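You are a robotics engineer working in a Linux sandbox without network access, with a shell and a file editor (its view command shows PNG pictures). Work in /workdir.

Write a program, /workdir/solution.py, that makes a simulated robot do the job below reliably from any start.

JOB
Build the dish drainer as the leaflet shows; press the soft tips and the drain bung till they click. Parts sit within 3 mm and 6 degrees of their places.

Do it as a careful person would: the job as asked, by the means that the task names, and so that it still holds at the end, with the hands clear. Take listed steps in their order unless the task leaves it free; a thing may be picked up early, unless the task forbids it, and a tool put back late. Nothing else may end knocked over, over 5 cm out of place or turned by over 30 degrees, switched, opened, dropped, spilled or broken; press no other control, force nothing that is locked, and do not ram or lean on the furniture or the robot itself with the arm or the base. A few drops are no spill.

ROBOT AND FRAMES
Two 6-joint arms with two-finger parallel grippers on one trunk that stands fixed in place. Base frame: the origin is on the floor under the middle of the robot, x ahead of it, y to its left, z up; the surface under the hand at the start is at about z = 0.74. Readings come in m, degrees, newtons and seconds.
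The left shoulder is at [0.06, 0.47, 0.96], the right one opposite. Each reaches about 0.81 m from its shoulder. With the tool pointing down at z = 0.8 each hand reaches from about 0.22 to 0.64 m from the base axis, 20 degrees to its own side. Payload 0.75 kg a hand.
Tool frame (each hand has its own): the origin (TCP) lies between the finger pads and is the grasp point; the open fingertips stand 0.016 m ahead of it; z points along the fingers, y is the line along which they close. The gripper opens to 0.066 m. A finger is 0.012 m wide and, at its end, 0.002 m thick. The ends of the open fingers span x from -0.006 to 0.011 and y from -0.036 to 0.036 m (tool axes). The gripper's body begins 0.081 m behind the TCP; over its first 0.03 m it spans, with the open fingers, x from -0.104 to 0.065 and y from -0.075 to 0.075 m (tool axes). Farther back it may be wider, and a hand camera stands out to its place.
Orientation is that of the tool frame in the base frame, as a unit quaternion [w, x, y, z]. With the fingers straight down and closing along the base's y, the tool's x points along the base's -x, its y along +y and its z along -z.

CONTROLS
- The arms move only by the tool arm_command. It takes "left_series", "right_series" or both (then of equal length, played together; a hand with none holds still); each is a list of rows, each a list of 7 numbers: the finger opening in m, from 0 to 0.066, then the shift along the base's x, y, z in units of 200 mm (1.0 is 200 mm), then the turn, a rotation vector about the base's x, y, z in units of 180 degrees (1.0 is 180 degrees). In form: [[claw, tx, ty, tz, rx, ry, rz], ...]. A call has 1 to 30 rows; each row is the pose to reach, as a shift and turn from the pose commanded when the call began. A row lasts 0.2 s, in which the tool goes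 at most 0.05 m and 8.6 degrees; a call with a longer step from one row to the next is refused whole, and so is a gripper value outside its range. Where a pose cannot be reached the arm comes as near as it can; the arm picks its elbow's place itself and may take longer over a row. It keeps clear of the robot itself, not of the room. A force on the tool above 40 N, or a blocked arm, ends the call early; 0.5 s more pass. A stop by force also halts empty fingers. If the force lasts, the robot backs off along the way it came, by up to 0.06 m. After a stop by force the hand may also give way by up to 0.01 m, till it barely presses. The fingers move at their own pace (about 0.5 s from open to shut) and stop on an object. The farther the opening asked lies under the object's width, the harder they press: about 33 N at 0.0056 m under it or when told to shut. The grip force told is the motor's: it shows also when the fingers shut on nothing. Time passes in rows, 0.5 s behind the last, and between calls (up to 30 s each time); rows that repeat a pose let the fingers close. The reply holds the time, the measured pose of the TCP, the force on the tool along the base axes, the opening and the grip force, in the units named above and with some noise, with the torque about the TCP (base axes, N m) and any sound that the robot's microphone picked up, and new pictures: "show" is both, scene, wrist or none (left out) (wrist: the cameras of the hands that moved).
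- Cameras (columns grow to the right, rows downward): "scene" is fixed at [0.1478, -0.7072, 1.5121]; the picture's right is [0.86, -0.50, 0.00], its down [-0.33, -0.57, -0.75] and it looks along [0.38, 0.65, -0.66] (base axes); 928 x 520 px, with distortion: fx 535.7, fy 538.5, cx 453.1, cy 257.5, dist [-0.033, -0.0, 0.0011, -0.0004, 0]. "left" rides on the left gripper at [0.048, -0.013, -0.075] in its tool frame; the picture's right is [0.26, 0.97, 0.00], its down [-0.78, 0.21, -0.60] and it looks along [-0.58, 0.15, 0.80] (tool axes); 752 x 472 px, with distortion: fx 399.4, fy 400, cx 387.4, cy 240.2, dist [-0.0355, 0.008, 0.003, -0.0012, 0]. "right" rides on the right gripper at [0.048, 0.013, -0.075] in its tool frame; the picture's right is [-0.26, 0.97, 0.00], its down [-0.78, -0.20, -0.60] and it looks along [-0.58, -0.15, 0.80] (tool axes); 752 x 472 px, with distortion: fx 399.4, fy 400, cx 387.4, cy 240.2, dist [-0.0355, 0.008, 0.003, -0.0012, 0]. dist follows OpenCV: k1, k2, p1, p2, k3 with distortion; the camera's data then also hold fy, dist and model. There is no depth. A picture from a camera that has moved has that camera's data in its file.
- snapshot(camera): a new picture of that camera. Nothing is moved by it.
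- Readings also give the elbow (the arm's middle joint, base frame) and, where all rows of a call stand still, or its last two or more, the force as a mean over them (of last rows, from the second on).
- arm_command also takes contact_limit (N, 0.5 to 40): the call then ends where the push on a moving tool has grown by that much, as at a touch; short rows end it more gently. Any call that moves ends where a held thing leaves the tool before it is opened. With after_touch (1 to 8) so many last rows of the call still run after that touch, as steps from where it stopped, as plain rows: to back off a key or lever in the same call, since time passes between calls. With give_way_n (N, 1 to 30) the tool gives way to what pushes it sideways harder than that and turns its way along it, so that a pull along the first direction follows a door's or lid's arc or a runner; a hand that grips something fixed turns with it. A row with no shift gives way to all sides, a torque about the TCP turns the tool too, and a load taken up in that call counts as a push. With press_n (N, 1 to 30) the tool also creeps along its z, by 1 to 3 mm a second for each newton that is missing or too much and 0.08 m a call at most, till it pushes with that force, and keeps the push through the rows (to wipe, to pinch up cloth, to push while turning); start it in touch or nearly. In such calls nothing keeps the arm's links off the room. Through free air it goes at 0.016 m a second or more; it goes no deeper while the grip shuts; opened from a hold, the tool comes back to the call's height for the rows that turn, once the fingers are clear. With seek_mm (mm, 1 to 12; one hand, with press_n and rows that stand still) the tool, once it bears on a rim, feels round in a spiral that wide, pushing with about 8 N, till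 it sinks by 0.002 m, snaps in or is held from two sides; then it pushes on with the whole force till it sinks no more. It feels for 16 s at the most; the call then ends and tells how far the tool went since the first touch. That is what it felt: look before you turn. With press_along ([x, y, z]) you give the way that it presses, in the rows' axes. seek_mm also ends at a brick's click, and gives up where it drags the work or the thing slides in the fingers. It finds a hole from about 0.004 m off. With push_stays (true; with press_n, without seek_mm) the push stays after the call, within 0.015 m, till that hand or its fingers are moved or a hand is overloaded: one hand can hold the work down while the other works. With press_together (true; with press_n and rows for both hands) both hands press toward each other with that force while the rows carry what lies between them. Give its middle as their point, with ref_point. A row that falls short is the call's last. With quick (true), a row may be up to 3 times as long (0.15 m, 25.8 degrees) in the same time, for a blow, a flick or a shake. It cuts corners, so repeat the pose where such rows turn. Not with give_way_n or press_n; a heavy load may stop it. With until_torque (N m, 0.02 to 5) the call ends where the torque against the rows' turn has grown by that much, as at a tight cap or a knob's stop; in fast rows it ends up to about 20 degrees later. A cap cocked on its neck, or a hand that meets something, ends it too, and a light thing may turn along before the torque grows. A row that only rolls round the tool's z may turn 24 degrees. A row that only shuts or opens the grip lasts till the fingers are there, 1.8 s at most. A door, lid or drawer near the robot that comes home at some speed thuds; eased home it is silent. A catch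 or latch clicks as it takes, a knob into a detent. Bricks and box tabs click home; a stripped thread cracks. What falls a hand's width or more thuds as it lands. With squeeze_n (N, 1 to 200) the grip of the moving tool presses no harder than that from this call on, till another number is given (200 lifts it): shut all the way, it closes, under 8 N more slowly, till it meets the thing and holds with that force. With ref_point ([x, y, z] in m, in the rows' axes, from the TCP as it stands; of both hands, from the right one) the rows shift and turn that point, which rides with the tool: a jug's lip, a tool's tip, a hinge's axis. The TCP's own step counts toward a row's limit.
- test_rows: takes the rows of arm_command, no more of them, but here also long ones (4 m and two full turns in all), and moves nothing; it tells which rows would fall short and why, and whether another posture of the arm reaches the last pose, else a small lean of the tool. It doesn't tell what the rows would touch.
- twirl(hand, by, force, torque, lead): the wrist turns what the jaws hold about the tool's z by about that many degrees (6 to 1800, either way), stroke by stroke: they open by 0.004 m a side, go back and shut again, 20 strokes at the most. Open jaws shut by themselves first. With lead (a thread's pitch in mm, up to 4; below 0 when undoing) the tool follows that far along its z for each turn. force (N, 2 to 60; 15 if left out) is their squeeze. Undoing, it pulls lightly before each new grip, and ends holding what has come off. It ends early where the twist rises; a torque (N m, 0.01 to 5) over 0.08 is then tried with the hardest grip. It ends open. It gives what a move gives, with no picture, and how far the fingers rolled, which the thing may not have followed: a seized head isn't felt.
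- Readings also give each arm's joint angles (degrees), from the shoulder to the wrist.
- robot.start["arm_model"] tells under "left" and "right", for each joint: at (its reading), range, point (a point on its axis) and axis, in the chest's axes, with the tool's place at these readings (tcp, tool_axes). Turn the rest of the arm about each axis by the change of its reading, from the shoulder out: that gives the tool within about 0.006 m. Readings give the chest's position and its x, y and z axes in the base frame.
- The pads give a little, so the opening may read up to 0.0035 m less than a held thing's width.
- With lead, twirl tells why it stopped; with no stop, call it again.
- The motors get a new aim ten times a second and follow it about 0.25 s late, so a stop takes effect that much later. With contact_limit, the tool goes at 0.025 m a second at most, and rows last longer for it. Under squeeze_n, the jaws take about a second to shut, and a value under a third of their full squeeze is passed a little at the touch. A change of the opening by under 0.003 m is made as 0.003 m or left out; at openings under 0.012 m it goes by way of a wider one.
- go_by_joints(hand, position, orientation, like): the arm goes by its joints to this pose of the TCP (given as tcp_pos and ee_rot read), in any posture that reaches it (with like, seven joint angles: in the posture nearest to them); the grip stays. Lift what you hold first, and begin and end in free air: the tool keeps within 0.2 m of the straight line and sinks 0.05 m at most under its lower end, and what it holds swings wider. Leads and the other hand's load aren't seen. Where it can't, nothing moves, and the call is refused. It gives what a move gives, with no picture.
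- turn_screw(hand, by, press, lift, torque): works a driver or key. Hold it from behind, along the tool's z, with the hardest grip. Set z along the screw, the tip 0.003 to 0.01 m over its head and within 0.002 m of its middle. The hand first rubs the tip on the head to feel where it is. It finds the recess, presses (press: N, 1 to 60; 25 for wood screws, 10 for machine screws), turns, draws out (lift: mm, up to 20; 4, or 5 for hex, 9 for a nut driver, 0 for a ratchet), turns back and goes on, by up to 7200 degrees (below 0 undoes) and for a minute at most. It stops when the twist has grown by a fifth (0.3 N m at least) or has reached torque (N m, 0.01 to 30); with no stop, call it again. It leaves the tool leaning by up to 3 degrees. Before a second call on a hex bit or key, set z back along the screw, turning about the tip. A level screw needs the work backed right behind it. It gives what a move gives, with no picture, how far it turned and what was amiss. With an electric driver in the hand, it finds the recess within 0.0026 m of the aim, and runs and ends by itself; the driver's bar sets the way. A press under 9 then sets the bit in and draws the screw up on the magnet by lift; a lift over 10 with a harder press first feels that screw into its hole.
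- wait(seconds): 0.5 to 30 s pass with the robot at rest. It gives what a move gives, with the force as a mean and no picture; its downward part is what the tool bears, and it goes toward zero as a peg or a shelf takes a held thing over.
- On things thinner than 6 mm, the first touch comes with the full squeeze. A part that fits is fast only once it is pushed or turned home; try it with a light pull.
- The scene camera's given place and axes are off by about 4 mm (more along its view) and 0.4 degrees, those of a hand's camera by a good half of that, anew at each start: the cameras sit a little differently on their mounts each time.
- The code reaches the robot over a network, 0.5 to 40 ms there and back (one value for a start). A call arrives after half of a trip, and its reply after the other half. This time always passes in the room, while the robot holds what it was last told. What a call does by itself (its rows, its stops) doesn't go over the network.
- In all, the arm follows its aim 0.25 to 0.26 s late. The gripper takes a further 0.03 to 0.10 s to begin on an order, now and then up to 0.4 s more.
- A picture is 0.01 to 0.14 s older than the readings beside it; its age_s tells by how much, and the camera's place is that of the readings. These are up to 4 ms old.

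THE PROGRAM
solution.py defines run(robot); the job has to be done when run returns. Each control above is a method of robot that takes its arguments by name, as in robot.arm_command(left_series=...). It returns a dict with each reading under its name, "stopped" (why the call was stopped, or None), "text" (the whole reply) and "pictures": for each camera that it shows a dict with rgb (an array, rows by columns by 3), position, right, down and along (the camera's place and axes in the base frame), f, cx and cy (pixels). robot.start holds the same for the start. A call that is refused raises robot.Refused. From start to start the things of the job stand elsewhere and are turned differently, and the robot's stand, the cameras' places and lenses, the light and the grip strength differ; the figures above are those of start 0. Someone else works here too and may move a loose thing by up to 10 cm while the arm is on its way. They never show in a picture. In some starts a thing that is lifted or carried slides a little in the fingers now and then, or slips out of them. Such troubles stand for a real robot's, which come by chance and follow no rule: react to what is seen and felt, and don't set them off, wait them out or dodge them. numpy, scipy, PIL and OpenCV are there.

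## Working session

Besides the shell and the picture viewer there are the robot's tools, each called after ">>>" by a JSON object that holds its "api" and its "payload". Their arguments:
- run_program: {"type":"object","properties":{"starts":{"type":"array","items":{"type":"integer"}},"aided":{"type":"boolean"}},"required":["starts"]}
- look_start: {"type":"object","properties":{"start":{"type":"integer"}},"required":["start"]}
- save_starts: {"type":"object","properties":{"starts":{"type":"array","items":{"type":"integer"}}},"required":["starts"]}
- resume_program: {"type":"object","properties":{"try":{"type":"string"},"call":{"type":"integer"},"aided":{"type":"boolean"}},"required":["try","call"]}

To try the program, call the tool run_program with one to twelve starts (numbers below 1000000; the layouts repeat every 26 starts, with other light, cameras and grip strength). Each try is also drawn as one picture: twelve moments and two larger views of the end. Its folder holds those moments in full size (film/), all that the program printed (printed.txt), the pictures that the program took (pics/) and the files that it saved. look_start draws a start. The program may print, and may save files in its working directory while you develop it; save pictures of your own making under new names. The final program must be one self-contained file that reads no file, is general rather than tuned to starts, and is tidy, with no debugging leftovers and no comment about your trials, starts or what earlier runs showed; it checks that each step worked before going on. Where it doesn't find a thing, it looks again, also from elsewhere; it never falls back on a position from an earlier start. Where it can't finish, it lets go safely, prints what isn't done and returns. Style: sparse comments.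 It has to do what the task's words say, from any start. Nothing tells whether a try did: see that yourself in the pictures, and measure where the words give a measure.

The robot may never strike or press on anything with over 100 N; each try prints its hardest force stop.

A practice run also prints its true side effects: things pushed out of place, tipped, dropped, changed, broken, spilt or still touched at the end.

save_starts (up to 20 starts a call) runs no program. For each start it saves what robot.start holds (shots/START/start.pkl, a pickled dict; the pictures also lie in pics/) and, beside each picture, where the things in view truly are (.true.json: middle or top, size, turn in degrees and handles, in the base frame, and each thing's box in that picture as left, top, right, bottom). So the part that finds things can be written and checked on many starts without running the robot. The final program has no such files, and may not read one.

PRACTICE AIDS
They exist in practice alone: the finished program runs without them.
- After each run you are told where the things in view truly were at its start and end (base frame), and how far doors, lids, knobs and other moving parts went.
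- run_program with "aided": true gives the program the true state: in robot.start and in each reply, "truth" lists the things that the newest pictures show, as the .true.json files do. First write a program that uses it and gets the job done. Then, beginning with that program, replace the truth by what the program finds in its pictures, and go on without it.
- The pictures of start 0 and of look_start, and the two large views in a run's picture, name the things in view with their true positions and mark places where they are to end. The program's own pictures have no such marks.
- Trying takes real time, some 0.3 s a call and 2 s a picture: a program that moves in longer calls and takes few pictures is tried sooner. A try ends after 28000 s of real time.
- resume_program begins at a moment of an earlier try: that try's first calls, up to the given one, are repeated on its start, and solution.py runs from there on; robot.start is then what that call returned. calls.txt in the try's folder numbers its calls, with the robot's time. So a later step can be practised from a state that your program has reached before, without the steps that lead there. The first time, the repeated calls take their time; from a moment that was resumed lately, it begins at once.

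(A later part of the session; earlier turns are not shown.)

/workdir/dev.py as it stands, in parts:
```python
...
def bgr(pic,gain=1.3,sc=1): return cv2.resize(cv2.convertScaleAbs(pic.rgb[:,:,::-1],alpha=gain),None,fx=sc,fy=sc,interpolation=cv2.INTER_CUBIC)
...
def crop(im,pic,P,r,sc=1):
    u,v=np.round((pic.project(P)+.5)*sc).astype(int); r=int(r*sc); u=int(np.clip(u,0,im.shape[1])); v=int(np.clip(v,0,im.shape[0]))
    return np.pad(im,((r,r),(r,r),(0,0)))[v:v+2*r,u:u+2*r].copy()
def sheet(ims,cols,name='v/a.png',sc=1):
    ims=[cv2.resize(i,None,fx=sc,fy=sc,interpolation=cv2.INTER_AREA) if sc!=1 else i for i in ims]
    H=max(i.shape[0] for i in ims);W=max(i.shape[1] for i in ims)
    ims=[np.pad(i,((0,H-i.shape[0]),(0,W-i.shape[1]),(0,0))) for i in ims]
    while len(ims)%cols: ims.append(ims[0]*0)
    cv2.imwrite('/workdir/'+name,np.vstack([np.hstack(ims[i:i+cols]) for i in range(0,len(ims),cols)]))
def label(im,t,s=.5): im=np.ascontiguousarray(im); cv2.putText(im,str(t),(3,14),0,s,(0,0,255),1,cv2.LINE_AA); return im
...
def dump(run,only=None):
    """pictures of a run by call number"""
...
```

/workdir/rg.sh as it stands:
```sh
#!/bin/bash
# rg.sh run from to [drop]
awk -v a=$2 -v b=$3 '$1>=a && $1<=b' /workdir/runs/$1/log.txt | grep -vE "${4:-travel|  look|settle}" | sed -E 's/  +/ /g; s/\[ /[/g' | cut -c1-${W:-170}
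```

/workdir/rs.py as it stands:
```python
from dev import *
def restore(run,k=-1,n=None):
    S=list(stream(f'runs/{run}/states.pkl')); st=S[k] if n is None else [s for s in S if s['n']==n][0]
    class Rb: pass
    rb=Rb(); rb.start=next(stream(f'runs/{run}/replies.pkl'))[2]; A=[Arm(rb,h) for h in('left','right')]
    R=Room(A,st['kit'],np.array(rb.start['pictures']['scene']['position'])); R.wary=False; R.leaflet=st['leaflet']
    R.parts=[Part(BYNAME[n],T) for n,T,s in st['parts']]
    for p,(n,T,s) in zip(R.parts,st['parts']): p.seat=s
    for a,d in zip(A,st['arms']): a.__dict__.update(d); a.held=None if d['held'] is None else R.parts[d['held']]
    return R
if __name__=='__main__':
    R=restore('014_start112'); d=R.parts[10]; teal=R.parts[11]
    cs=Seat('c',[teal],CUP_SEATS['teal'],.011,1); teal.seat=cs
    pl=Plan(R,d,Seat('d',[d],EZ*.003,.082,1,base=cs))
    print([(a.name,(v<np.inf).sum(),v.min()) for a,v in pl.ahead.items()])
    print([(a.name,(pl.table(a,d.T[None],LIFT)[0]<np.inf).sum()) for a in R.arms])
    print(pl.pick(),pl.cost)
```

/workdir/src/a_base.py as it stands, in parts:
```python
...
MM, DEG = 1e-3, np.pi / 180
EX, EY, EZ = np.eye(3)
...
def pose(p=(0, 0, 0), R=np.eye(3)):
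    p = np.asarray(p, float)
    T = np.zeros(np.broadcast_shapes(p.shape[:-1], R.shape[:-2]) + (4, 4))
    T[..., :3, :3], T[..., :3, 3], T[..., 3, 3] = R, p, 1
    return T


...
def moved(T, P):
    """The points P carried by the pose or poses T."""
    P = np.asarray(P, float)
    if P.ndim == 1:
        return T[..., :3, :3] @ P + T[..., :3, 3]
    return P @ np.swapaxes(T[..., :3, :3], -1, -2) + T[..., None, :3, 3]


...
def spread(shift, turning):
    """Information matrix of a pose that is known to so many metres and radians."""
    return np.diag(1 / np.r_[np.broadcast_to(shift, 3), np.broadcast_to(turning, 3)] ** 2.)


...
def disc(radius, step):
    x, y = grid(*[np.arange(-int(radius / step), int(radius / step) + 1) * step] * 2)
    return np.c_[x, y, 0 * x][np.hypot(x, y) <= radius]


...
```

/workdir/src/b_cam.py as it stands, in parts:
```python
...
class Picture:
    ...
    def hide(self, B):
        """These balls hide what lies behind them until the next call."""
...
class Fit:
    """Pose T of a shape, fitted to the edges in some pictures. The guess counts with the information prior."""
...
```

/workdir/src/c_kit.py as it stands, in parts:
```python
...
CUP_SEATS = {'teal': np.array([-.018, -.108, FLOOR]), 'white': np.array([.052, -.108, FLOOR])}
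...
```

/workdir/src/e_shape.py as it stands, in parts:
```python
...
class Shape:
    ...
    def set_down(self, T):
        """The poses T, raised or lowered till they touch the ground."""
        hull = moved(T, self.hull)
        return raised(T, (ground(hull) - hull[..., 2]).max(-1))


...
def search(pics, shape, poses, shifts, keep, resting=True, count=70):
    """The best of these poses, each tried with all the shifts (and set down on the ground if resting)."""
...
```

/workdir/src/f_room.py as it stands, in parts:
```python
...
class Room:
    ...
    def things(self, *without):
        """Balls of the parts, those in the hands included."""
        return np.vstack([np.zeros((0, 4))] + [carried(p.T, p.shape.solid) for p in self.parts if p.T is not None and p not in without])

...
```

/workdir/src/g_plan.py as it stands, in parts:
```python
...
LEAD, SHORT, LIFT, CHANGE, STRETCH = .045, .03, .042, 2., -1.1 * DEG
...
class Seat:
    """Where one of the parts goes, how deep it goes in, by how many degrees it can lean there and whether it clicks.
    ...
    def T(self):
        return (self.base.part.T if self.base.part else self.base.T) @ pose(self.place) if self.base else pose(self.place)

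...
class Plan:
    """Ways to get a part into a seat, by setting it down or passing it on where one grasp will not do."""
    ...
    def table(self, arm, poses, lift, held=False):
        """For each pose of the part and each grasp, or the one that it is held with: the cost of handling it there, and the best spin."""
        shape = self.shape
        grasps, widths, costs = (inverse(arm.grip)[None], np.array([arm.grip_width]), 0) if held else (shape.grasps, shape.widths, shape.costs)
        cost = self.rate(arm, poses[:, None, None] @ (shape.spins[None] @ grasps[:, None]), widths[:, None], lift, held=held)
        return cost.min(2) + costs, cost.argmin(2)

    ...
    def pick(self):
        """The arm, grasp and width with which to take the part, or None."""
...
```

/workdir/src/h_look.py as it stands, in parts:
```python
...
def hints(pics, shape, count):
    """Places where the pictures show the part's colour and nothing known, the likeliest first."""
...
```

```bash
cd /workdir; grep -n "DROP\|TROUBLE" runs/024_start306/log.txt | head -12 | cut -c1-200; echo; grep -n "DROP\|TROUBLE" runs/024_start307/log.txt | head -40 | cut -c1-200; echo; grep "confirm hoop" runs/024_start306/log.txt | head -8| cut -c1-150;  grep "confirm hoop" runs/024_start307/log.txt | head -8| cut -c1-150; echo; cat runs/02[0-3]*/log.txt | grep "confirm hoop" | awk '{print $6}' | sort -n | head -20 | tr '\n' ' '
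```

```text
1:0 0| DROPS {'bung': [0, 20], 'peg': [0, 5], 'white cup': [0, 21], 'divider': [0, 23]}
69:38 105| DROP divider [-111.19   70.57  246.05]
71:41 109| TROUBLE the left arm was stopped: injected
82:55 136| DROP bung [-14.29 228.88 180.02]
83:58 140| TROUBLE the left arm was stopped: injected
153:124 276| DROP peg [   6.69 -203.6    71.31]
154:127 279| TROUBLE the right arm was stopped: injected
596:537 972| TROUBLE the hoop is not where it was
652:553 1033| TROUBLE the hoop is not to be found
681:561 1060| TROUBLE the hoop cannot be taken
683:563 1062| TROUBLE the hoop cannot be taken
689:568 1073| TROUBLE the hoop is not where it was

1:0 0| DROPS {'bung': [0, 23], 'peg': [2, 12], 'white cup': [0, 22], 'divider': [0, 8]}
73:37 103| DROP bung [-36.91 158.88 169.02]
75:40 107| TROUBLE the left arm was stopped: injected
231:201 402| DROP peg [   5.88 -304.24  103.12]
232:204 406| TROUBLE the right arm was stopped: injected
695:628 1117| TROUBLE the hoop is not where it was
734:644 1180| TROUBLE the hoop is not to be found
760:651 1202| TROUBLE the hoop cannot be taken
762:653 1204| TROUBLE the hoop cannot be taken
764:655 1206| TROUBLE the hoop cannot be taken
766:657 1208| TROUBLE the hoop cannot be taken
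768:659 1210| TROUBLE the hoop cannot be taken
785:673 1241| DROP white cup [  55.44 -148.21  114.6 ]
786:676 1246| TROUBLE the right arm was stopped: injected
821:694 1302| TROUBLE the white cup cannot be taken
823:696 1305| TROUBLE the white cup cannot be taken
825:698 1308| TROUBLE the white cup cannot be taken
827:700 1310| TROUBLE the white cup cannot be taken
829:702 1312| TROUBLE the white cup cannot be taken
831:704 1315| TROUBLE the white cup cannot be taken
834:706 1317| TROUBLE the white cup cannot be taken
874:739 1377| TROUBLE the white cup cannot be taken
886:754 1401| DROP divider [129.2  291.59  83.78]
887:757 1405| TROUBLE the left arm was stopped: injected
919:785 1469| TROUBLE the divider cannot be taken
921:787 1471| TROUBLE the divider cannot be taken
923:789 1473| TROUBLE the divider cannot be taken
925:791 1475| TROUBLE the divider cannot be taken
927:793 1476| TROUBLE the divider cannot be taken
929:795 1478| TROUBLE the divider cannot be taken
958:804 1510| TROUBLE the white cup cannot be taken
959:806 1514| TROUBLE the hoop cannot be taken
961:808 1516| TROUBLE the hoop cannot be taken
963:810 1518| TROUBLE the hoop cannot be taken
965:812 1519| TROUBLE the hoop cannot be taken
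967:814 1521| TROUBLE the white cup cannot be taken
969:816 1524| TROUBLE the white cup cannot be taken
971:818 1526| TROUBLE the white cup cannot be taken
973:820 1528| TROUBLE the white cup cannot be taken
976:822 1530| TROUBLE the white cup cannot be taken

433 808|   confirm hoop share 0.95 support 60 [-0.24 -0.02 -0.28  0.13 -0.19 -0.07]
466 862|   confirm hoop share 0.99 support 56 [-0.1  -0.13 -0.16  0.06 -0.23 -0.01]
501 914|   confirm hoop share 0.87 support 51 [ 0.21  0.23  0.05  0.18  0.26 -0.02]
537 972|   confirm hoop share 0.45 support 31 [ 0.45  8.45  0.12  0.87 -0.07  0.38]
568 1073|   confirm hoop share 0.35 support 16 [-0.01 -2.9  -0.01 -0.35 -0.02  0.12]
581 1113|   confirm hoop share 0.58 support 20 [ 0.14 -2.77 -0.5  -0.37  0.17  0.37]
452 861|   confirm hoop share 0.98 support 57 [ 0.27  0.14 -0.01 -0.02 -0.19 -0.08]
488 917|   confirm hoop share 0.94 support 55 [ 0.05  0.28 -0.19  0.09 -0.12 -0.13]
520 961|   confirm hoop share 0.79 support 48 [ 0.07  0.58  0.06 -0.01 -0.02  0.08]
551 1008|   confirm hoop share 0.89 support 47 [ 0.16  0.4   0.06 -0.08  0.15 -0.17]
583 1053|   confirm hoop share 0.82 support 49 [ 0.03  0.27 -0.13 -0.14 -0.09  0.44]
628 1117|   confirm hoop share 0.43 support 27 [-1.79  7.52 -0.15 -0.09 -0.77 -0.53]

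0.69 0.70 0.70 0.70 0.70 0.74 0.74 0.74 0.75 0.75 0.75 0.76 0.76 0.76 0.76 0.76 0.76 0.76 0.76 0.77 
```

```bash
cd /workdir; ./rg.sh 024_start306 530 570 | head -60; echo; for k in "white cup" "teal cup" tip bung peg hoop divider; do echo -n "$k: "; cat runs/02[0-3]*/log.txt | grep "inspect $k" | sed -E 's/.*share ([0-9.]+).*/\1/' | sort -n | awk '{a[NR]=$1} END{printf "n=%d ", NR; for(i=1;i<=8&&i<=NR;i++) printf a[i]" "; print "med",a[int(NR/2)+1]}'; done
```

```text
535 968| check hoop 4 share 0.94 support 146 [0.48 0.29 -0.3 -0. -0.05 -0.01] [0.27 0.26 0.1 ]
535 968| ===== hoop 3
535 968| PICK hoop left 0.9 [-19.96 32.16 86.12 -13.82 53.97 -12.43] [-0.06 -0.25 -0.97] [2.46 2.05 96.52]
537 972| confirm hoop share 0.45 support 31 [0.45 8.45 0.12 0.87 -0.07 0.38]
537 972| TROUBLE the hoop is not where it was
539 974| ===== hoop 3
542 983| inspect hoop [-10.3 258.07 63.86] [0.02 -0.02 1. ] share 0.33 rival 0.25 1
546 1000| spot hoop [-10.3 258.07 63.86] 2 (array([-10.58, 221.96, 13.93]), array([-0.02, -1. , -0. ]), '0.36 52')
546 1000| spot hoop [-60.3 258.07 63.86] 2 (array([-22.73, 229.6 , 13.02]), array([-1. , -0.01, -0.03]), '0.41 72')
546 1000| spot hoop [-10.3 208.07 63.86] 1 (array([-11.5 , 230.02, 15.33]), array([-1. , -0. , 0.01]), '0.56 56')
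546 1000| spot hoop [-10.3 308.07 63.86] 2 (array([-5.12, 308.1 , 16.46]), array([0.18, -0.98, 0.03]), '0.29 40')
546 1000| spot hoop [39.7 258.07 63.86] 2 (array([81.13, 252.05, 15.5 ]), array([0.23, 0.97, -0.01]), '0.29 31')
546 1000| spot hoop [-60.3 208.07 63.86] 2 (array([-19.68, 223.99, 16.82]), array([-1. , 0.01, 0.05]), '0.43 70')
546 1000| spot hoop [-60.3 308.07 63.86] 2 (array([-11.82, 305.26, 15.02]), array([-0.06, -1. , 0. ]), '0.34 47')
546 1000| spot hoop [39.7 208.07 63.86] 1 (array([-2.17, 219.61, 9.54]), array([0.01, -0.99, -0.11]), '0.50 40')
546 1000| spot hoop [39.7 308.07 63.86] 2 (array([-2.77, 304.98, 17.73]), array([0. , -1. , 0.04]), '0.39 57')
546 1000| spot hoop [-110.3 258.07 63.86] 2 (array([-78.09, 248.11, 11.94]), array([-0., -1., -0.]), '0.31 68')
546 1000| spot hoop [-10.3 158.07 63.86] 2 (array([-12.63, 116.72, 24.28]), array([0.01, 1. , 0.03]), '0.52 26')
546 1000| spot hoop [-10.3 358.07 63.86] 2 (array([-1.61, 364.1 , 14.59]), array([0.01, 1. , 0. ]), '0.38 53')
546 1000| spot hoop [89.7 258.07 63.86] 1 (array([62.4 , 244.6 , 15.25]), array([0.95, 0.3 , 0. ]), '0.39 19')
546 1000| found hoop (array([-11.5 , 230.02, 15.33]), array([-1. , -0. , 0.01]))
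548 1012| inspect hoop [-9.91 237.96 14.27] [-0.36 -0.93 -0.01] share 0.24 rival 0.22 1
551 1022| spot hoop [-9.91 237.96 14.27] 2 (array([7.55, 237.96, 13.85]), array([1., 0., 0.]), '0.42 70')
551 1022| spot hoop [-59.91 237.96 14.27] 2 (array([-11.65, 237.68, 13.44]), array([-1. , 0. , -0.01]), '0.40 68')
551 1022| spot hoop [-9.91 187.96 14.27] 2 (array([-10.18, 238.07, 13.87]), array([-1. , -0.01, 0.01]), '0.46 76')
551 1022| spot hoop [-9.91 287.96 14.27] 2 (array([-10.82, 238.17, 15.71]), array([-1. , 0.01, 0.04]), '0.44 74')
551 1022| spot hoop [40.09 237.96 14.27] 2 (array([4.7 , 237.77, 14.52]), array([1. , 0. , 0.01]), '0.43 73')
551 1022| spot hoop [-59.91 187.96 14.27] 2 (array([-51.24, 146.05, 20.17]), array([-0.78, 0.63, -0. ]), '0.34 52')
551 1022| spot hoop [-59.91 287.96 14.27] 2 (array([-91.62, 321.2 , 16.92]), array([-0.99, -0.12, 0.03]), '0.21 33')
551 1022| spot hoop [40.09 187.96 14.27] 1 (array([21.71, 230.95, 17.68]), array([1. , 0. , 0.05]), '0.52 56')
551 1022| spot hoop [40.09 287.96 14.27] 1 (array([0.87, 311.35, 22.41]), array([0.05, -0.99, 0.15]), '0.42 44')
551 1022| spot hoop [-109.91 237.96 14.27] 2 (array([-78.16, 220.94, 11.16]), array([-0. , -1. , -0.01]), '0.34 70')
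551 1022| spot hoop [-9.91 137.96 14.27] 1 (array([-47.63, 123.28, 30.27]), array([0.01, 0.99, 0.15]), '0.57 42')
551 1022| spot hoop [-9.91 337.96 14.27] 2 (array([7.62, 320.97, 14.05]), array([1. , 0. , -0.01]), '0.38 61')
551 1022| spot hoop [90.09 237.96 14.27] 1 (array([72.14, 195.74, 13.21]), array([-0.02, -1. , -0.03]), '0.37 23')
551 1022| found hoop (array([-47.63, 123.28, 30.27]), array([0.01, 0.99, 0.15]))
553 1033| inspect hoop [-58.45 113.41 22.2 ] [-1. -0.02 0.02] share 0.44 rival 0.43 1
553 1033| TROUBLE the hoop is not to be found
555 1035| ===== hoop 3
558 1046| spot hoop [-58.45 113.41 22.2 ] 2 (array([-59.78, 112.04, 20.91]), array([-1. , 0.04, -0.01]), '0.40 48')
558 1046| spot hoop [-108.45 113.41 22.2 ] 2 (array([-59.88, 111.78, 20.76]), array([-1. , 0.06, -0.01]), '0.41 48')
558 1046| spot hoop [-58.45 63.41 22.2 ] 2 (array([-59.75, 110.66, 20.02]), array([-1. , 0.06, -0. ]), '0.39 41')
558 1046| spot hoop [-58.45 163.41 22.2 ] 2 (array([-26.99, 186.92, 21.93]), array([-1. , -0.09, 0. ]), '0.42 51')
558 1046| spot hoop [-8.45 113.41 22.2 ] 2 (array([40.29, 111.35, 20.15]), array([0.99, 0.14, -0.02]), '0.42 33')
558 1046| spot hoop [-108.45 63.41 22.2 ] 2 (array([-63.63, 82. , 25.16]), array([-0.99, 0.12, 0.09]), '0.40 75')
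558 1046| spot hoop [-108.45 163.41 22.2 ] 2 (array([-79.11, 186.8 , 21.4 ]), array([-1. , 0.02, -0.01]), '0.39 73')
558 1046| spot hoop [-8.45 63.41 22.2 ] 2 (array([-20.49, 106.22, 21.27]), array([-0.15, 0.99, -0.02]), '0.32 32')
558 1046| spot hoop [-8.45 163.41 22.2 ] 2 (array([-8. , 187.93, 22.2 ]), array([1. , 0.03, 0.01]), '0.55 63')
558 1046| spot hoop [-158.45 113.41 22.2 ] 2 (array([-174.07, 86.62, 1.11]), array([0.96, 0.26, -0.02]), '0.27 53')
558 1046| spot hoop [-58.45 13.41 22.2 ] 2 (array([-29.95, -28.69, 20.85]), array([-0.3 , -0.95, -0.04]), '0.47 22')
558 1046| spot hoop [-58.45 213.41 22.2 ] 1 (array([-15.33, 195.75, 23.85]), array([1. , -0.02, 0.04]), '0.58 59')
558 1046| spot hoop [41.55 113.41 22.2 ] 2 (array([67.54, 112.6 , 18.99]), array([1. , -0.01, -0.02]), '0.58 39')
558 1046| found hoop (array([67.54, 112.6 , 18.99]), array([1. , -0.01, -0.02]))
560 1055| inspect hoop [69.04 109.74 16.85] [1. 0. -0.09] share 0.60 rival 0.54 1
561 1060| inspect hoop [69.21 109.75 16.86] [0.99 0. -0.11] share 0.54 rival 0.00 1
561 1060| TROUBLE the hoop cannot be taken
563 1062| ===== hoop 3
563 1062| TROUBLE the hoop cannot be taken
565 1064| ===== hoop 3
565 1064| PICK hoop left 0.9 [-23.96 34.46 81.93 -12.83 54.9 -17.28] [-0.06 -0.25 -0.97] [2.46 2.05 96.52]

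white cup: n=56 0.22 0.58 0.70 0.73 0.74 0.75 0.75 0.75 med 0.84
teal cup: n=98 0.46 0.55 0.56 0.56 0.57 0.57 0.58 0.58 med 0.67
tip: n=183 0.00 0.00 0.00 0.00 0.00 0.03 0.06 0.55 med 0.91
bung: n=63 0.00 0.00 0.46 0.57 0.59 0.69 0.70 0.74 med 0.87
peg: n=0 med 
hoop: n=0 med 
divider: n=2 0.78 0.80 med 0.80
```

```bash
cd /workdir; ./rg.sh 024_start307 673 696 | head -50; echo; ./rg.sh 024_start303 100 160 | grep -v "sink\|measure" | head -40
```

```text
673 1241| DROP white cup [55.44 -148.21 114.6 ]
676 1246| TROUBLE the right arm was stopped: injected
680 1250| ===== the white cup
685 1268| spot white cup [-200.7 541.2 32. ] 1 (array([-177.09, 512.21, 24.61]), array([0.18, -0.98, -0.03]), '0.32 5')
685 1268| spot white cup [-135.7 496.2 32. ] 1 (array([-166.53, 514.81, 24.38]), array([0.15, -0.99, -0.04]), '0.32 5')
685 1268| spot white cup [-70.7 536.2 32. ] 1 (array([-47.87, 502.63, 21.88]), array([-0.21, 0.98, -0.08]), '0.11 1')
685 1268| spot white cup [-55.7 461.2 32. ] 1 (array([-36.13, 446.3 , 26.35]), array([-0.2 , 0.98, 0.01]), '0.19 2')
685 1268| spot white cup [64.3 541.2 32. ] 1 (array([101.06, 534.8 , 25.57]), array([0.75, 0.66, -0.01]), '0.02 0')
685 1268| found white cup None
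692 1290| spot white cup [24.3 -208.8 44. ] 3 (array([14.59, -175.01, 61.4 ]), array([-0.02, -0.01, -1. ]), '0.27 84')
692 1290| spot white cup [219.3 -23.8 32. ] 3 (array([258.01, -24.23, 23. ]), array([-0.06, -1. , -0.06]), '0.55 28')
692 1290| spot white cup [284.3 -198.8 32. ] 1 (array([320.62, -201.38, 42.84]), array([0.02, 0.12, -0.99]), '0.48 25')
692 1290| spot white cup [244.3 -118.8 32. ] 2 (array([228.24, -153.13, 45.65]), array([0.02, 0.01, -1. ]), '0.44 69')
692 1290| spot white cup [224.3 91.2 32. ] 3 (array([257.49, 75.52, 22.88]), array([0.99, -0.13, -0.06]), '0.48 16')
692 1290| found white cup (array([258.01, -24.23, 23. ]), array([-0.06, -1. , -0.06]))
694 1302| inspect white cup [271.58 -27.63 24.87] [-0.99 0.15 -0.02] share 0.56 rival 0.42 1
694 1302| TROUBLE the white cup cannot be taken
696 1305| ===== the white cup
696 1305| TROUBLE the white cup cannot be taken

102 236| !! snap
108 242| check the drain bung share 0.82 support 48 [0.01 0.05 0.2 -0.14 -0.3 -0. ] [0.43 0.35 0.13]
108 242| ===== peg 2
108 242| AHEAD teal cup 0 1.8583256166893671
108 242| PICK peg right 2.0 [45.43 36.5 97.8 -80.8 46.32 117.47] [-0.82 0. -0.57] [-3.88 1.04 92.47]
110 246| confirm peg share 0.91 support 75 [0.69 -0.36 0.05 0.64 1.39 -0. ]
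114 252| grasp peg right width 8.4 [1.25 1.09 -0.96 0.32 -0.07 0.02]
116 256| NEXT seat 1.7
118 264| DROP peg [54.77 -27.31 211.73]
119 265| !! thud
121 268| TROUBLE the right arm was stopped: injected
125 272| ===== peg 2
128 285| spot peg [68.24 -59.84 25.4 ] 2 (array([63.31, -56.37, 30.2 ]), array([0.68, -0.72, 0.11]), '0.70 76')
128 285| found peg (array([63.31, -56.37, 30.2 ]), array([0.68, -0.72, 0.11]))
131 296| inspect peg [63.38 -55.69 30.04] [0.68 -0.72 0.11] share 0.70 rival 0.47 1
131 296| TROUBLE the peg cannot be taken
133 298| ===== peg 2
133 298| TROUBLE the peg cannot be taken
135 300| ===== peg 2
135 300| TROUBLE the peg cannot be taken
137 302| ===== peg 2
137 302| PICK peg right 2.0 [45.33 40.76 97.28 -83.77 62.02 129.76] [-0.91 0. -0.42] [-4.4 2.54 91.68]
140 310| confirm peg share 0.97 support 76 [0.58 -0.61 0.67 1.25 1.48 -0. ]
144 316| grasp peg right width 8.6 [0.91 0.73 -0.57 0.29 -0.08 0.16]
146 320| NEXT seat 1.6
```

```bash
cd /workdir; for r in 020_start115 023_start219; do n=$(grep -n "left the\|slipped\|leaves" runs/$r/log.txt | head -1 | cut -d: -f1); sed -n "$((n-8)),$((n+10))p" runs/$r/log.txt | sed -E 's/  +/ /g' | cut -c1-190; echo; done; grep -h '!!' runs/0[01]*/log.txt runs/02[0-3]*/log.txt | sed -E 's/^[0-9]+ [0-9]+\| !! //' | cut -c1-70 | sed -E 's/[0-9.]+/N/g' | sort | uniq -c | sort -rn | head; grep -il "slip\|slid" runs/0*/printed.txt runs/0*/*.txt 2>/dev/null | sort -u | head -20; ls runs/023_start219 | head -20
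```

```text
650 1125| settle [2.96 0.97 1.19]
652 1128| settle [ 5.18 -0.08 1.99]
653 1129| settle [2.73 2.17 2.96]
654 1130| settle [4.21 0.05 5.59]
655 1132| settle [2.43 0.57 3.41]
658 1135| grasp white cup right width 51.0 [ 2.94 1.68 4.62 0.03 -0.52 0. ]
660 1138| NEXT seat 0.6
660 1138| travel right 2 1.0 [ 23.67 58.79 36.82 38.39 73.74 -69.45]
661 1141| !! stopped in row 8 (right hand): the held thing left the tool; the commanded pose is now the thud
661 1141| TROUBLE the right arm was stopped: stopped in row 8 (right hand): the held thing left the tool; the commanded pose is now the measured one
665 1146| ===== the white cup
665 1146| travel left 1 1.0 [ 5. -25. 115. 0. 80. 0.]
667 1150| travel right 1 1.0 [ -5. -25. 115. 0. 80. 0.]
668 1154| travel right 1 1.0 [15.11 33.99 57.43 31.04 72.92 69.87]
670 1158| look right doubt 1.1 share 0.89 support 84 [-0.09 -0.02 0.08 0. 0.02 0.04]
670 1158| travel right 1 1.0 [ -3.69 41.7 61.22 61.24 67.98 112.32]
671 1162| look right doubt 1.2 share 0.70 support 184 [-0.2 -0.08 -0.39 -0.03 0.05 0.16]
671 1162| spot white cup [ 194.3 -103.8 44. ] 2 (array([ 191.2 , -115.7 , 38.74]), array([ 0.64, 0.77, -0.01]), '0.89 243')
671 1162| found white cup (array([ 191.2 , -115.7 , 38.74]), array([ 0.64, 0.77, -0.01]))

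582 1050| inspect white cup [ 182.93 -274.9 54.64] [ 0. -0. 1.] share 0.92 rival 0.00 1
582 1050| PICK white cup right 1.1 [15.73 57.63 47.06 0.94 43.36 9.49] [-0.57 0. -0.82] [-0.98 0. 78.64]
582 1050| travel right 1 1.0 [15.93 47.8 58.93 0.59 41.34 10. ]
584 1058| look right doubt 1.1 share 0.99 support 3 [ 0.04 0.01 0.05 -0. -0.01 -0. ]
584 1058| confirm white cup share 0.83 support 58 [ 0.68 -0.2 -0.04 -0.3 0.33 -0.14]
585 1059| settle [ 0.71 -0.14 0.47]
586 1061| settle [0.24 0.08 0.87]
588 1064| grasp white cup right width 51.2 [ 2.26 -0.03 0.67 0.15 -0.2 -0.1 ]
590 1068| !! stopped in row 6 (right hand): the held thing left the tool; the commanded pose is now the None
590 1068| TROUBLE the right arm was stopped: stopped in row 6 (right hand): the held thing left the tool; the commanded pose is now the measured one
594 1072| ===== the white cup
594 1072| travel left 1 1.0 [ 5. -25. 115. 0. 80. 0.]
596 1077| travel right 1 1.0 [ -5. -25. 115. 0. 80. 0.]
597 1081| travel right 1 1.0 [ 5.15 34.3 59.74 35.69 66.93 76.96]
599 1086| look right doubt 1.2 share 0.89 support 64 [-0.38 0.23 -0.12 0.01 0.07 0.02]
599 1086| travel right 1 1.0 [ 37.94 47.52 45.63 -22.35 75.18 101.8 ]
600 1089| look right doubt 1.1 share 0.92 support 55 [ 0.24 0.77 0.15 0.03 -0.09 -0. ]
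600 1089| spot white cup [ 189.3 -288.8 44. ] 2 (array([ 191.68, -267.7 , 55.19]), array([0., 0., 1.]), '0.93 285')
600 1089| found white cup (array([ 191.68, -267.7 , 55.19]), array([0., 0., 1.]))

    234  snap
      5 stopped in row N (right hand): the force on the tool passed its limit 
      2 stopped in row N (right hand): the held thing left the tool; the comma
      1 stopped in row N (left hand): the force on the tool passed its limit a
runs/024_start306/log.txt
runs/024_start306/printed.txt
calls.txt
dump.pkl
film
film.png
log.txt
pics
printed.txt
replies.pkl
solution.py
states.pkl
trace.pkl
```

```bash
cd /workdir; cat > t7.py <<'E'
from dev import *
D=dump('024_start307',only=range(676,696))
print(list(D))
P=np.array([.02,-.2,.05])
ims=[label(crop(bgr(p,1.3,1),p,P,150),f'{n} {p.name}') for n,p in D.items()]
sheet(ims,5)
E
python3 t7.py
```

```text
[684, 685, 687, 688, 689, 690, 691, 693, 694]
```

View /workdir/v/a.png

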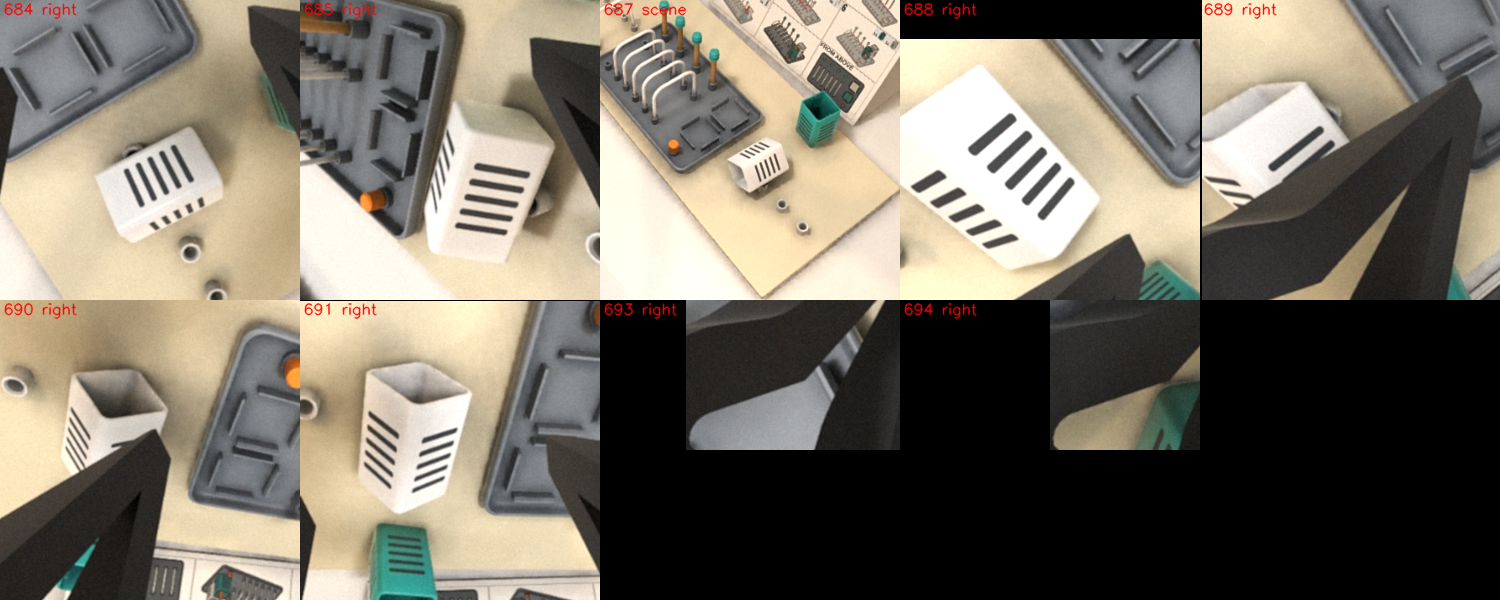

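```bash
cd /workdir; ./rg.sh 024_start305 25 135 "  look|travel|settle" | head -70
```

```text
25 77| inspect bung [213.27 324.98 10.32] [-0.27 -0.96 -0.04] share 0.58 rival 0.30 1
25 77| FETCH bung left 5.2 [-2.71 66.39 45.65 -43.21 40.07 -132.85] [0.07 0.94 0.32] [-10.9 -9.81 6.52] 0.028
27 81| confirm bung share 0.83 support 38 [0.42 -0.65 -0.19 -0.8 0.01 -1.06]
33 90| grasp bung left width 25.2 [0.8 0.38 0.32 0.16 -0.29 -0. ]
35 93| DROP bung [214.54 325.73 49.87]
38 96| TROUBLE the left arm was stopped: injected
42 100| ===== the drain bung
46 114| spot bung [211.37 287.92 9.6 ] 2 (array([210.3 , 286.28, 9.37]), array([0.27, 0.96, 0.01]), '0.83 33')
46 114| found bung (array([210.3 , 286.28, 9.37]), array([0.27, 0.96, 0.01]))
48 121| inspect bung [210.52 286.03 9.62] [0.26 0.97 -0.05] share 0.87 rival 0.47 1
48 121| CLEAR divider inf 3.744111950947519
50 128| confirm divider share 0.74 support 34 [0.06 -0.23 0.11 -0. 0.35 -0.95]
56 137| grasp divider left width 2.0 [-0.52 -0.65 -1.27 0.03 0.1 -0.28]
58 139| DROP divider [133.01 289.33 70.08]
61 143| TROUBLE the left arm was stopped: injected
65 147| ===== the drain bung
65 147| FETCH bung left 6.7 [-12.78 63.55 49.55 -7.25 28.52 0.71] [-0.01 1. 0.04] [-15.3 5.04 14.4 ] 0.028
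67 151| confirm bung share 0.59 support 20 [0.37 -0.25 0.05 0.16 -0.06 -0.56]
79 177| grasp bung left width 0.0 [12.33 -5.87 44.12 -0.45 -4.17 -0.9 ]
82 182| TROUBLE the fingers missed the bung
84 184| ===== the drain bung
87 193| inspect bung [209.75 286.46 10.44] [0.26 0.97 -0. ] share 0.59 rival 0.41 1
87 193| FETCH bung left 8.0 [-13.84 63.48 49.31 0.13 29.24 -7.48] [-0.06 1. 0.05] [-15.47 4.51 14.54] 0.028
89 201| confirm bung share 0.85 support 10 [-0.23 -0.73 -0.04 -0.17 0.52 0.19]
95 213| !! stopped in row 8 (left hand): the force on the tool passed its limit at 40 N (the readings None
95 213| TROUBLE the left arm was stopped: stopped in row 8 (left hand): the force on the tool passed its limit at 40 N (the readings are from after the stop); the command
97 215| ===== the drain bung
97 215| FETCH bung left 9.7 [-12.57 61.56 55.25 -9.96 21.22 4.06] [-0.02 1. -0.01] [-15.08 5.49 15.22] 0.028
100 218| confirm bung share 0.71 support 6 [0.5 -0.1 0.78 -0.05 -0.21 -0.38]
106 230| !! stopped in row 9 (left hand): the force on the tool passed its limit at 40 N (the readings None
106 230| TROUBLE the left arm was stopped: stopped in row 9 (left hand): the force on the tool passed its limit at 40 N (the readings are from after the stop); the comman
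108 232| ===== the drain bung
108 232| FETCH bung left 10.9 [-13.62 66.55 41.81 -2.18 37.39 -11.19] [-0.16 0.99 0.04] [-12.74 3.96 14.94] 0.028
111 236| confirm bung share 0.69 support 17 [0.69 -0.37 0.44 -1.3 0.67 1.76]
117 247| !! stopped in row 7 (left hand): the force on the tool passed its limit at 40 N (the readings None
117 247| TROUBLE the left arm was stopped: stopped in row 7 (left hand): the force on the tool passed its limit at 40 N (the readings are from after the stop); the comman
119 249| ===== the drain bung
119 249| FETCH bung left 12.4 [-14.3 65.62 44.33 1.75 34.59 -12.62] [-0.08 0.99 0.08] [-12.6 4.33 14.26] 0.028
122 253| confirm bung share 0.54 support 14 [3.56 -0.43 -0.42 -0.95 0.68 0.58]
128 264| !! stopped in row 8 (left hand): the force on the tool passed its limit at 40 N (the readings None
128 264| TROUBLE the left arm was stopped: stopped in row 8 (left hand): the force on the tool passed its limit at 40 N (the readings are from after the stop); the comman
130 266| ===== peg 2
130 266| AHEAD teal cup 0 2.587864071001777
130 266| AHEAD bung 2.7926774616459507 2.88724588251578
130 266| AHEAD white cup 0 1.882356371873776
130 266| PICK peg right 2.0 [48.32 45.4 86.57 -75.99 66.61 130.15] [-0.91 0. -0.42] [-4.4 2.54 91.68]
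133 275| confirm peg share 0.98 support 81 [-0.46 -8.18 1.03 1.91 2.22 -0. ]
```

```bash
cd /workdir; ./rg.sh 024_start307 739 790 "  look|travel|settle" | head -50; cat > t7.py <<'E'
from rs import *
R=restore('024_start307',n=787)
for a in R.arms: a.partner=[b for b in R.arms if b is not a][0]
for p in R.parts: print(p.shape.name,p.seat,None if p.T is None else (p.middle*1e3,p.T[:3,2]))
d=R.parts[10]; teal=R.parts[11]
cs=Seat('c',[teal],CUP_SEATS['teal'],.011,1); teal.seat=cs
pl=Plan(R,d,Seat('d',[d],EZ*.0035,.0815,1,base=cs))
print([(a.name,(v<np.inf).sum(),v.min()) for a,v in pl.ahead.items()])
print([(a.name,(pl.table(a,d.T[None],LIFT)[0]<np.inf).sum()) for a in R.arms])
print(pl.pick(),pl.cost)
E
python3 t7.py
```

```text
739 1377| check the teal cup share 0.71 support 144 [-0.54 0.41 -0.11 0.02 0.88 0.67] [0.21 0.21 0.09]
739 1377| ===== the divider
739 1377| AHEAD white cup inf inf
739 1377| TROUBLE the white cup cannot be taken
741 1380| PICK divider left 3.9 [-23.73 45.81 97.3 136.98 32.67 -153. ] [-0.91 0. -0.42] [-14.89 0. 51.52]
743 1387| confirm divider share 1.00 support 32 [-0.05 0.38 -0. -0.01 -0.03 -0.21]
752 1398| grasp divider left width 2.0 [-0.37 0.69 -0.26 -0.46 -0.06 0.22]
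754 1401| DROP divider [129.2 291.59 83.78]
757 1405| TROUBLE the left arm was stopped: injected
760 1408| ===== the divider
760 1408| NEXT pass 3.4
764 1420| measure divider 2 share 0.56 support 55 [13.04 -0.08 6.66 -0.14 -0.92 -0.08] [0.9 0.16 0.5 ]
764 1420| NEXT pass 3.6
768 1433| measure divider 2 share 0.62 support 59 [12.49 -0.84 2.35 0.63 3.19 -0.57] [0.81 0.29 0.38]
768 1433| NEXT pass 4.2
772 1445| measure divider 2 share 0.81 support 73 [9.81 0.47 4.11 -0.14 -0.68 0.59] [0.23 0.21 0.28]
772 1445| NEXT inf
778 1456| lay divider left [-1.23 -2.1 0.25 -0.69 0.12 -0.19]
785 1469| inspect divider [-228.72 7.28 1.03] [0.97 0.26 -0.01] share 0.71 rival 0.15 1
785 1469| TROUBLE the divider cannot be taken
787 1471| ===== the divider
787 1471| TROUBLE the divider cannot be taken
789 1473| ===== the divider
789 1473| TROUBLE the divider cannot be taken
peg peg 2 (array([67.98, 67.72, 68.85]), array([0., 0., 1.]))
peg peg 3 (array([68.02, 15.72, 68.85]), array([-0.,  0.,  1.]))
peg peg 1 (array([ 68.27, 119.82,  68.63]), array([-0.,  0.,  1.]))
peg peg 4 (array([ 68.02, -36.26,  68.79]), array([ 0., -0.,  1.]))
hoop hoop 6 (array([-21.67, -35.11,  70.28]), array([-0.,  0.,  1.]))
hoop hoop 5 (array([-22.18,  -3.21,  70.44]), array([-0.,  0.,  1.]))
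hoop hoop 4 (array([-21.69,  29.03,  70.56]), array([0., 0., 1.]))
hoop hoop 3 (array([-21.98,  60.97,  70.57]), array([ 0., -0.,  1.]))
hoop hoop 2 (array([-22.1 ,  92.99,  70.22]), array([ 0., -0.,  1.]))
hoop None (array([ 66.29, 111.12,  22.6 ]), array([1.  , 0.01, 0.  ]))
divider None (array([-228.72,    7.28,    1.03]), array([ 0.97,  0.26, -0.01]))
teal cup the teal cup (array([ -18.24, -107.65,   61.42]), array([0., 0., 1.]))
tip the tip on peg 2 (array([ 67.91,  67.88, 115.89]), array([0.  , 0.01, 1.  ]))
tip the tip on peg 3 (array([ 68.14,  15.85, 115.64]), array([-0.,  0.,  1.]))
tip the tip on peg 1 (array([ 67.97, 120.13, 115.57]), array([-0.,  0.,  1.]))
tip the tip on peg 4 (array([ 68.44, -36.02, 115.89]), array([ 0., -0.,  1.]))
bung the drain bung (array([ -76.64, -108.36,   32.34]), array([-0., -0.,  1.]))
white cup None (array([271.58, -27.63,  24.87]), array([-0.99,  0.15, -0.02]))
[('left', np.int64(0), np.float64(inf)), ('right', np.int64(26), np.float64(0.45679656992397905))]
[('left', np.int64(0)), ('right', np.int64(0))]
None inf
```

```bash
cd /workdir; cp -r src old/src_run025; cat > t7.py <<'E'
from rs import *
R=restore('024_start307',n=680)
D=dump('024_start307',only=range(676,692))
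part=R.parts[-1]; shape=part.shape
B=np.vstack([R.fixed,R.things(part)])
for p in D.values(): p.hide(B)
for ns in([684,685],[684,685,687,688,689,690,691]):
    pics=[D[n] for n in ns]
    print([h*1e3 for h in hints(pics,shape,8)])
place=np.array([.0243,-.2088,.044])
for ns in([684,685],[688,690,691]):
  pics=[D[n] for n in ns]
  for N in(400,1200):
   for seed in range(2):
    t=time.time()
    poses=shape.set_down(pose(place,Rotation.random(N,seed).as_matrix())@pose(-shape.middle))
    shifts=(disc(.035,.005)[:,None]+np.outer([0,.007,.014],EZ)).reshape(-1,3)
    st=search(pics,shape,poses,shifts,12,False,50)
    fits=[Fit(pics,shape.edges,T,spread(.01,10*DEG),(12,8,5,3,2)) for T in st]
    print(ns,N,'%.1f s'%(time.time()-t),['%.2f'%f.share for f in fits]); f=max(fits,key=lambda f:f.share); print(moved(f.T,shape.middle)*1e3,f.T[2,:3])
E
python3 t7.py
```

```text
[array([-200.7,  541.2,   32. ]), array([-135.7,  496.2,   32. ]), array([-70.7, 536.2,  32. ]), array([-55.7, 461.2,  32. ]), array([ 64.3, 541.2,  32. ]), array([   9.3, -233.8,   44. ]), array([-205.7,  461.2,   32. ]), array([-100.7,  381.2,   44. ])]
[array([  24.3, -208.8,   44. ]), array([219.3, -23.8,  32. ]), array([ 284.3, -198.8,   32. ]), array([ 244.3, -118.8,   32. ]), array([224.3,  91.2,  32. ]), array([299.3, -13.8,  32. ]), array([299.3,  66.2,  32. ]), array([ 229.3, -253.8,   32. ])]
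[684, 685] 400 3.9 s ['0.70', '0.41', '0.41', '0.39', '0.39', '0.33', '0.57', '0.40', '0.35', '0.36', '0.35', '0.60']
[  16.35 -229.84   49.89] [-0.55  0.83 -0.04]
[684, 685] 400 3.3 s ['0.52', '0.72', '0.50', '0.43', '0.46', '0.24', '0.82', '0.31', '0.38', '0.31', '0.30', '0.30']
[  12.42 -230.22   50.03] [-0.81  0.58 -0.  ]
[684, 685] 1200 9.5 s ['0.74', '0.84', '0.57', '0.64', '0.70', '0.73', '0.54', '0.85', '0.49', '0.54', '0.41', '0.41']
[  12.31 -230.39   49.68] [-0.57 -0.82  0.  ]
[684, 685] 1200 9.3 s ['0.57', '0.74', '0.54', '0.51', '0.35', '0.52', '0.40', '0.57', '0.36', '0.72', '0.47', '0.34']
[  16.75 -230.47   49.9 ] [-0.57  0.82 -0.03]
[688, 690, 691] 400 5.0 s ['0.90', '0.33', '0.87', '0.71', '0.28', '0.62', '0.85', '0.24', '0.33', '0.27', '0.30', '0.30']
[  12.25 -230.42   49.75] [0.58 0.82 0.01]
[688, 690, 691] 400 4.6 s ['0.31', '0.33', '0.22', '0.35', '0.25', '0.39', '0.33', '0.32', '0.25', '0.22', '0.30', '0.33']
[   2.94 -228.81   62.26] [-0.8  -0.59 -0.12]
[688, 690, 691] 1200 13.5 s ['0.86', '0.71', '0.86', '0.34', '0.90', '0.91', '0.36', '0.73', '0.33', '0.90', '0.90', '0.86']
[  12.31 -230.42   49.75] [-0.58 -0.82  0.01]
[688, 690, 691] 1200 12.9 s ['0.86', '0.42', '0.87', '0.35', '0.90', '0.90', '0.30', '0.31', '0.33', '0.22', '0.35', '0.71']
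[  12.31 -230.42   49.75] [-0.82  0.58  0.01]
```

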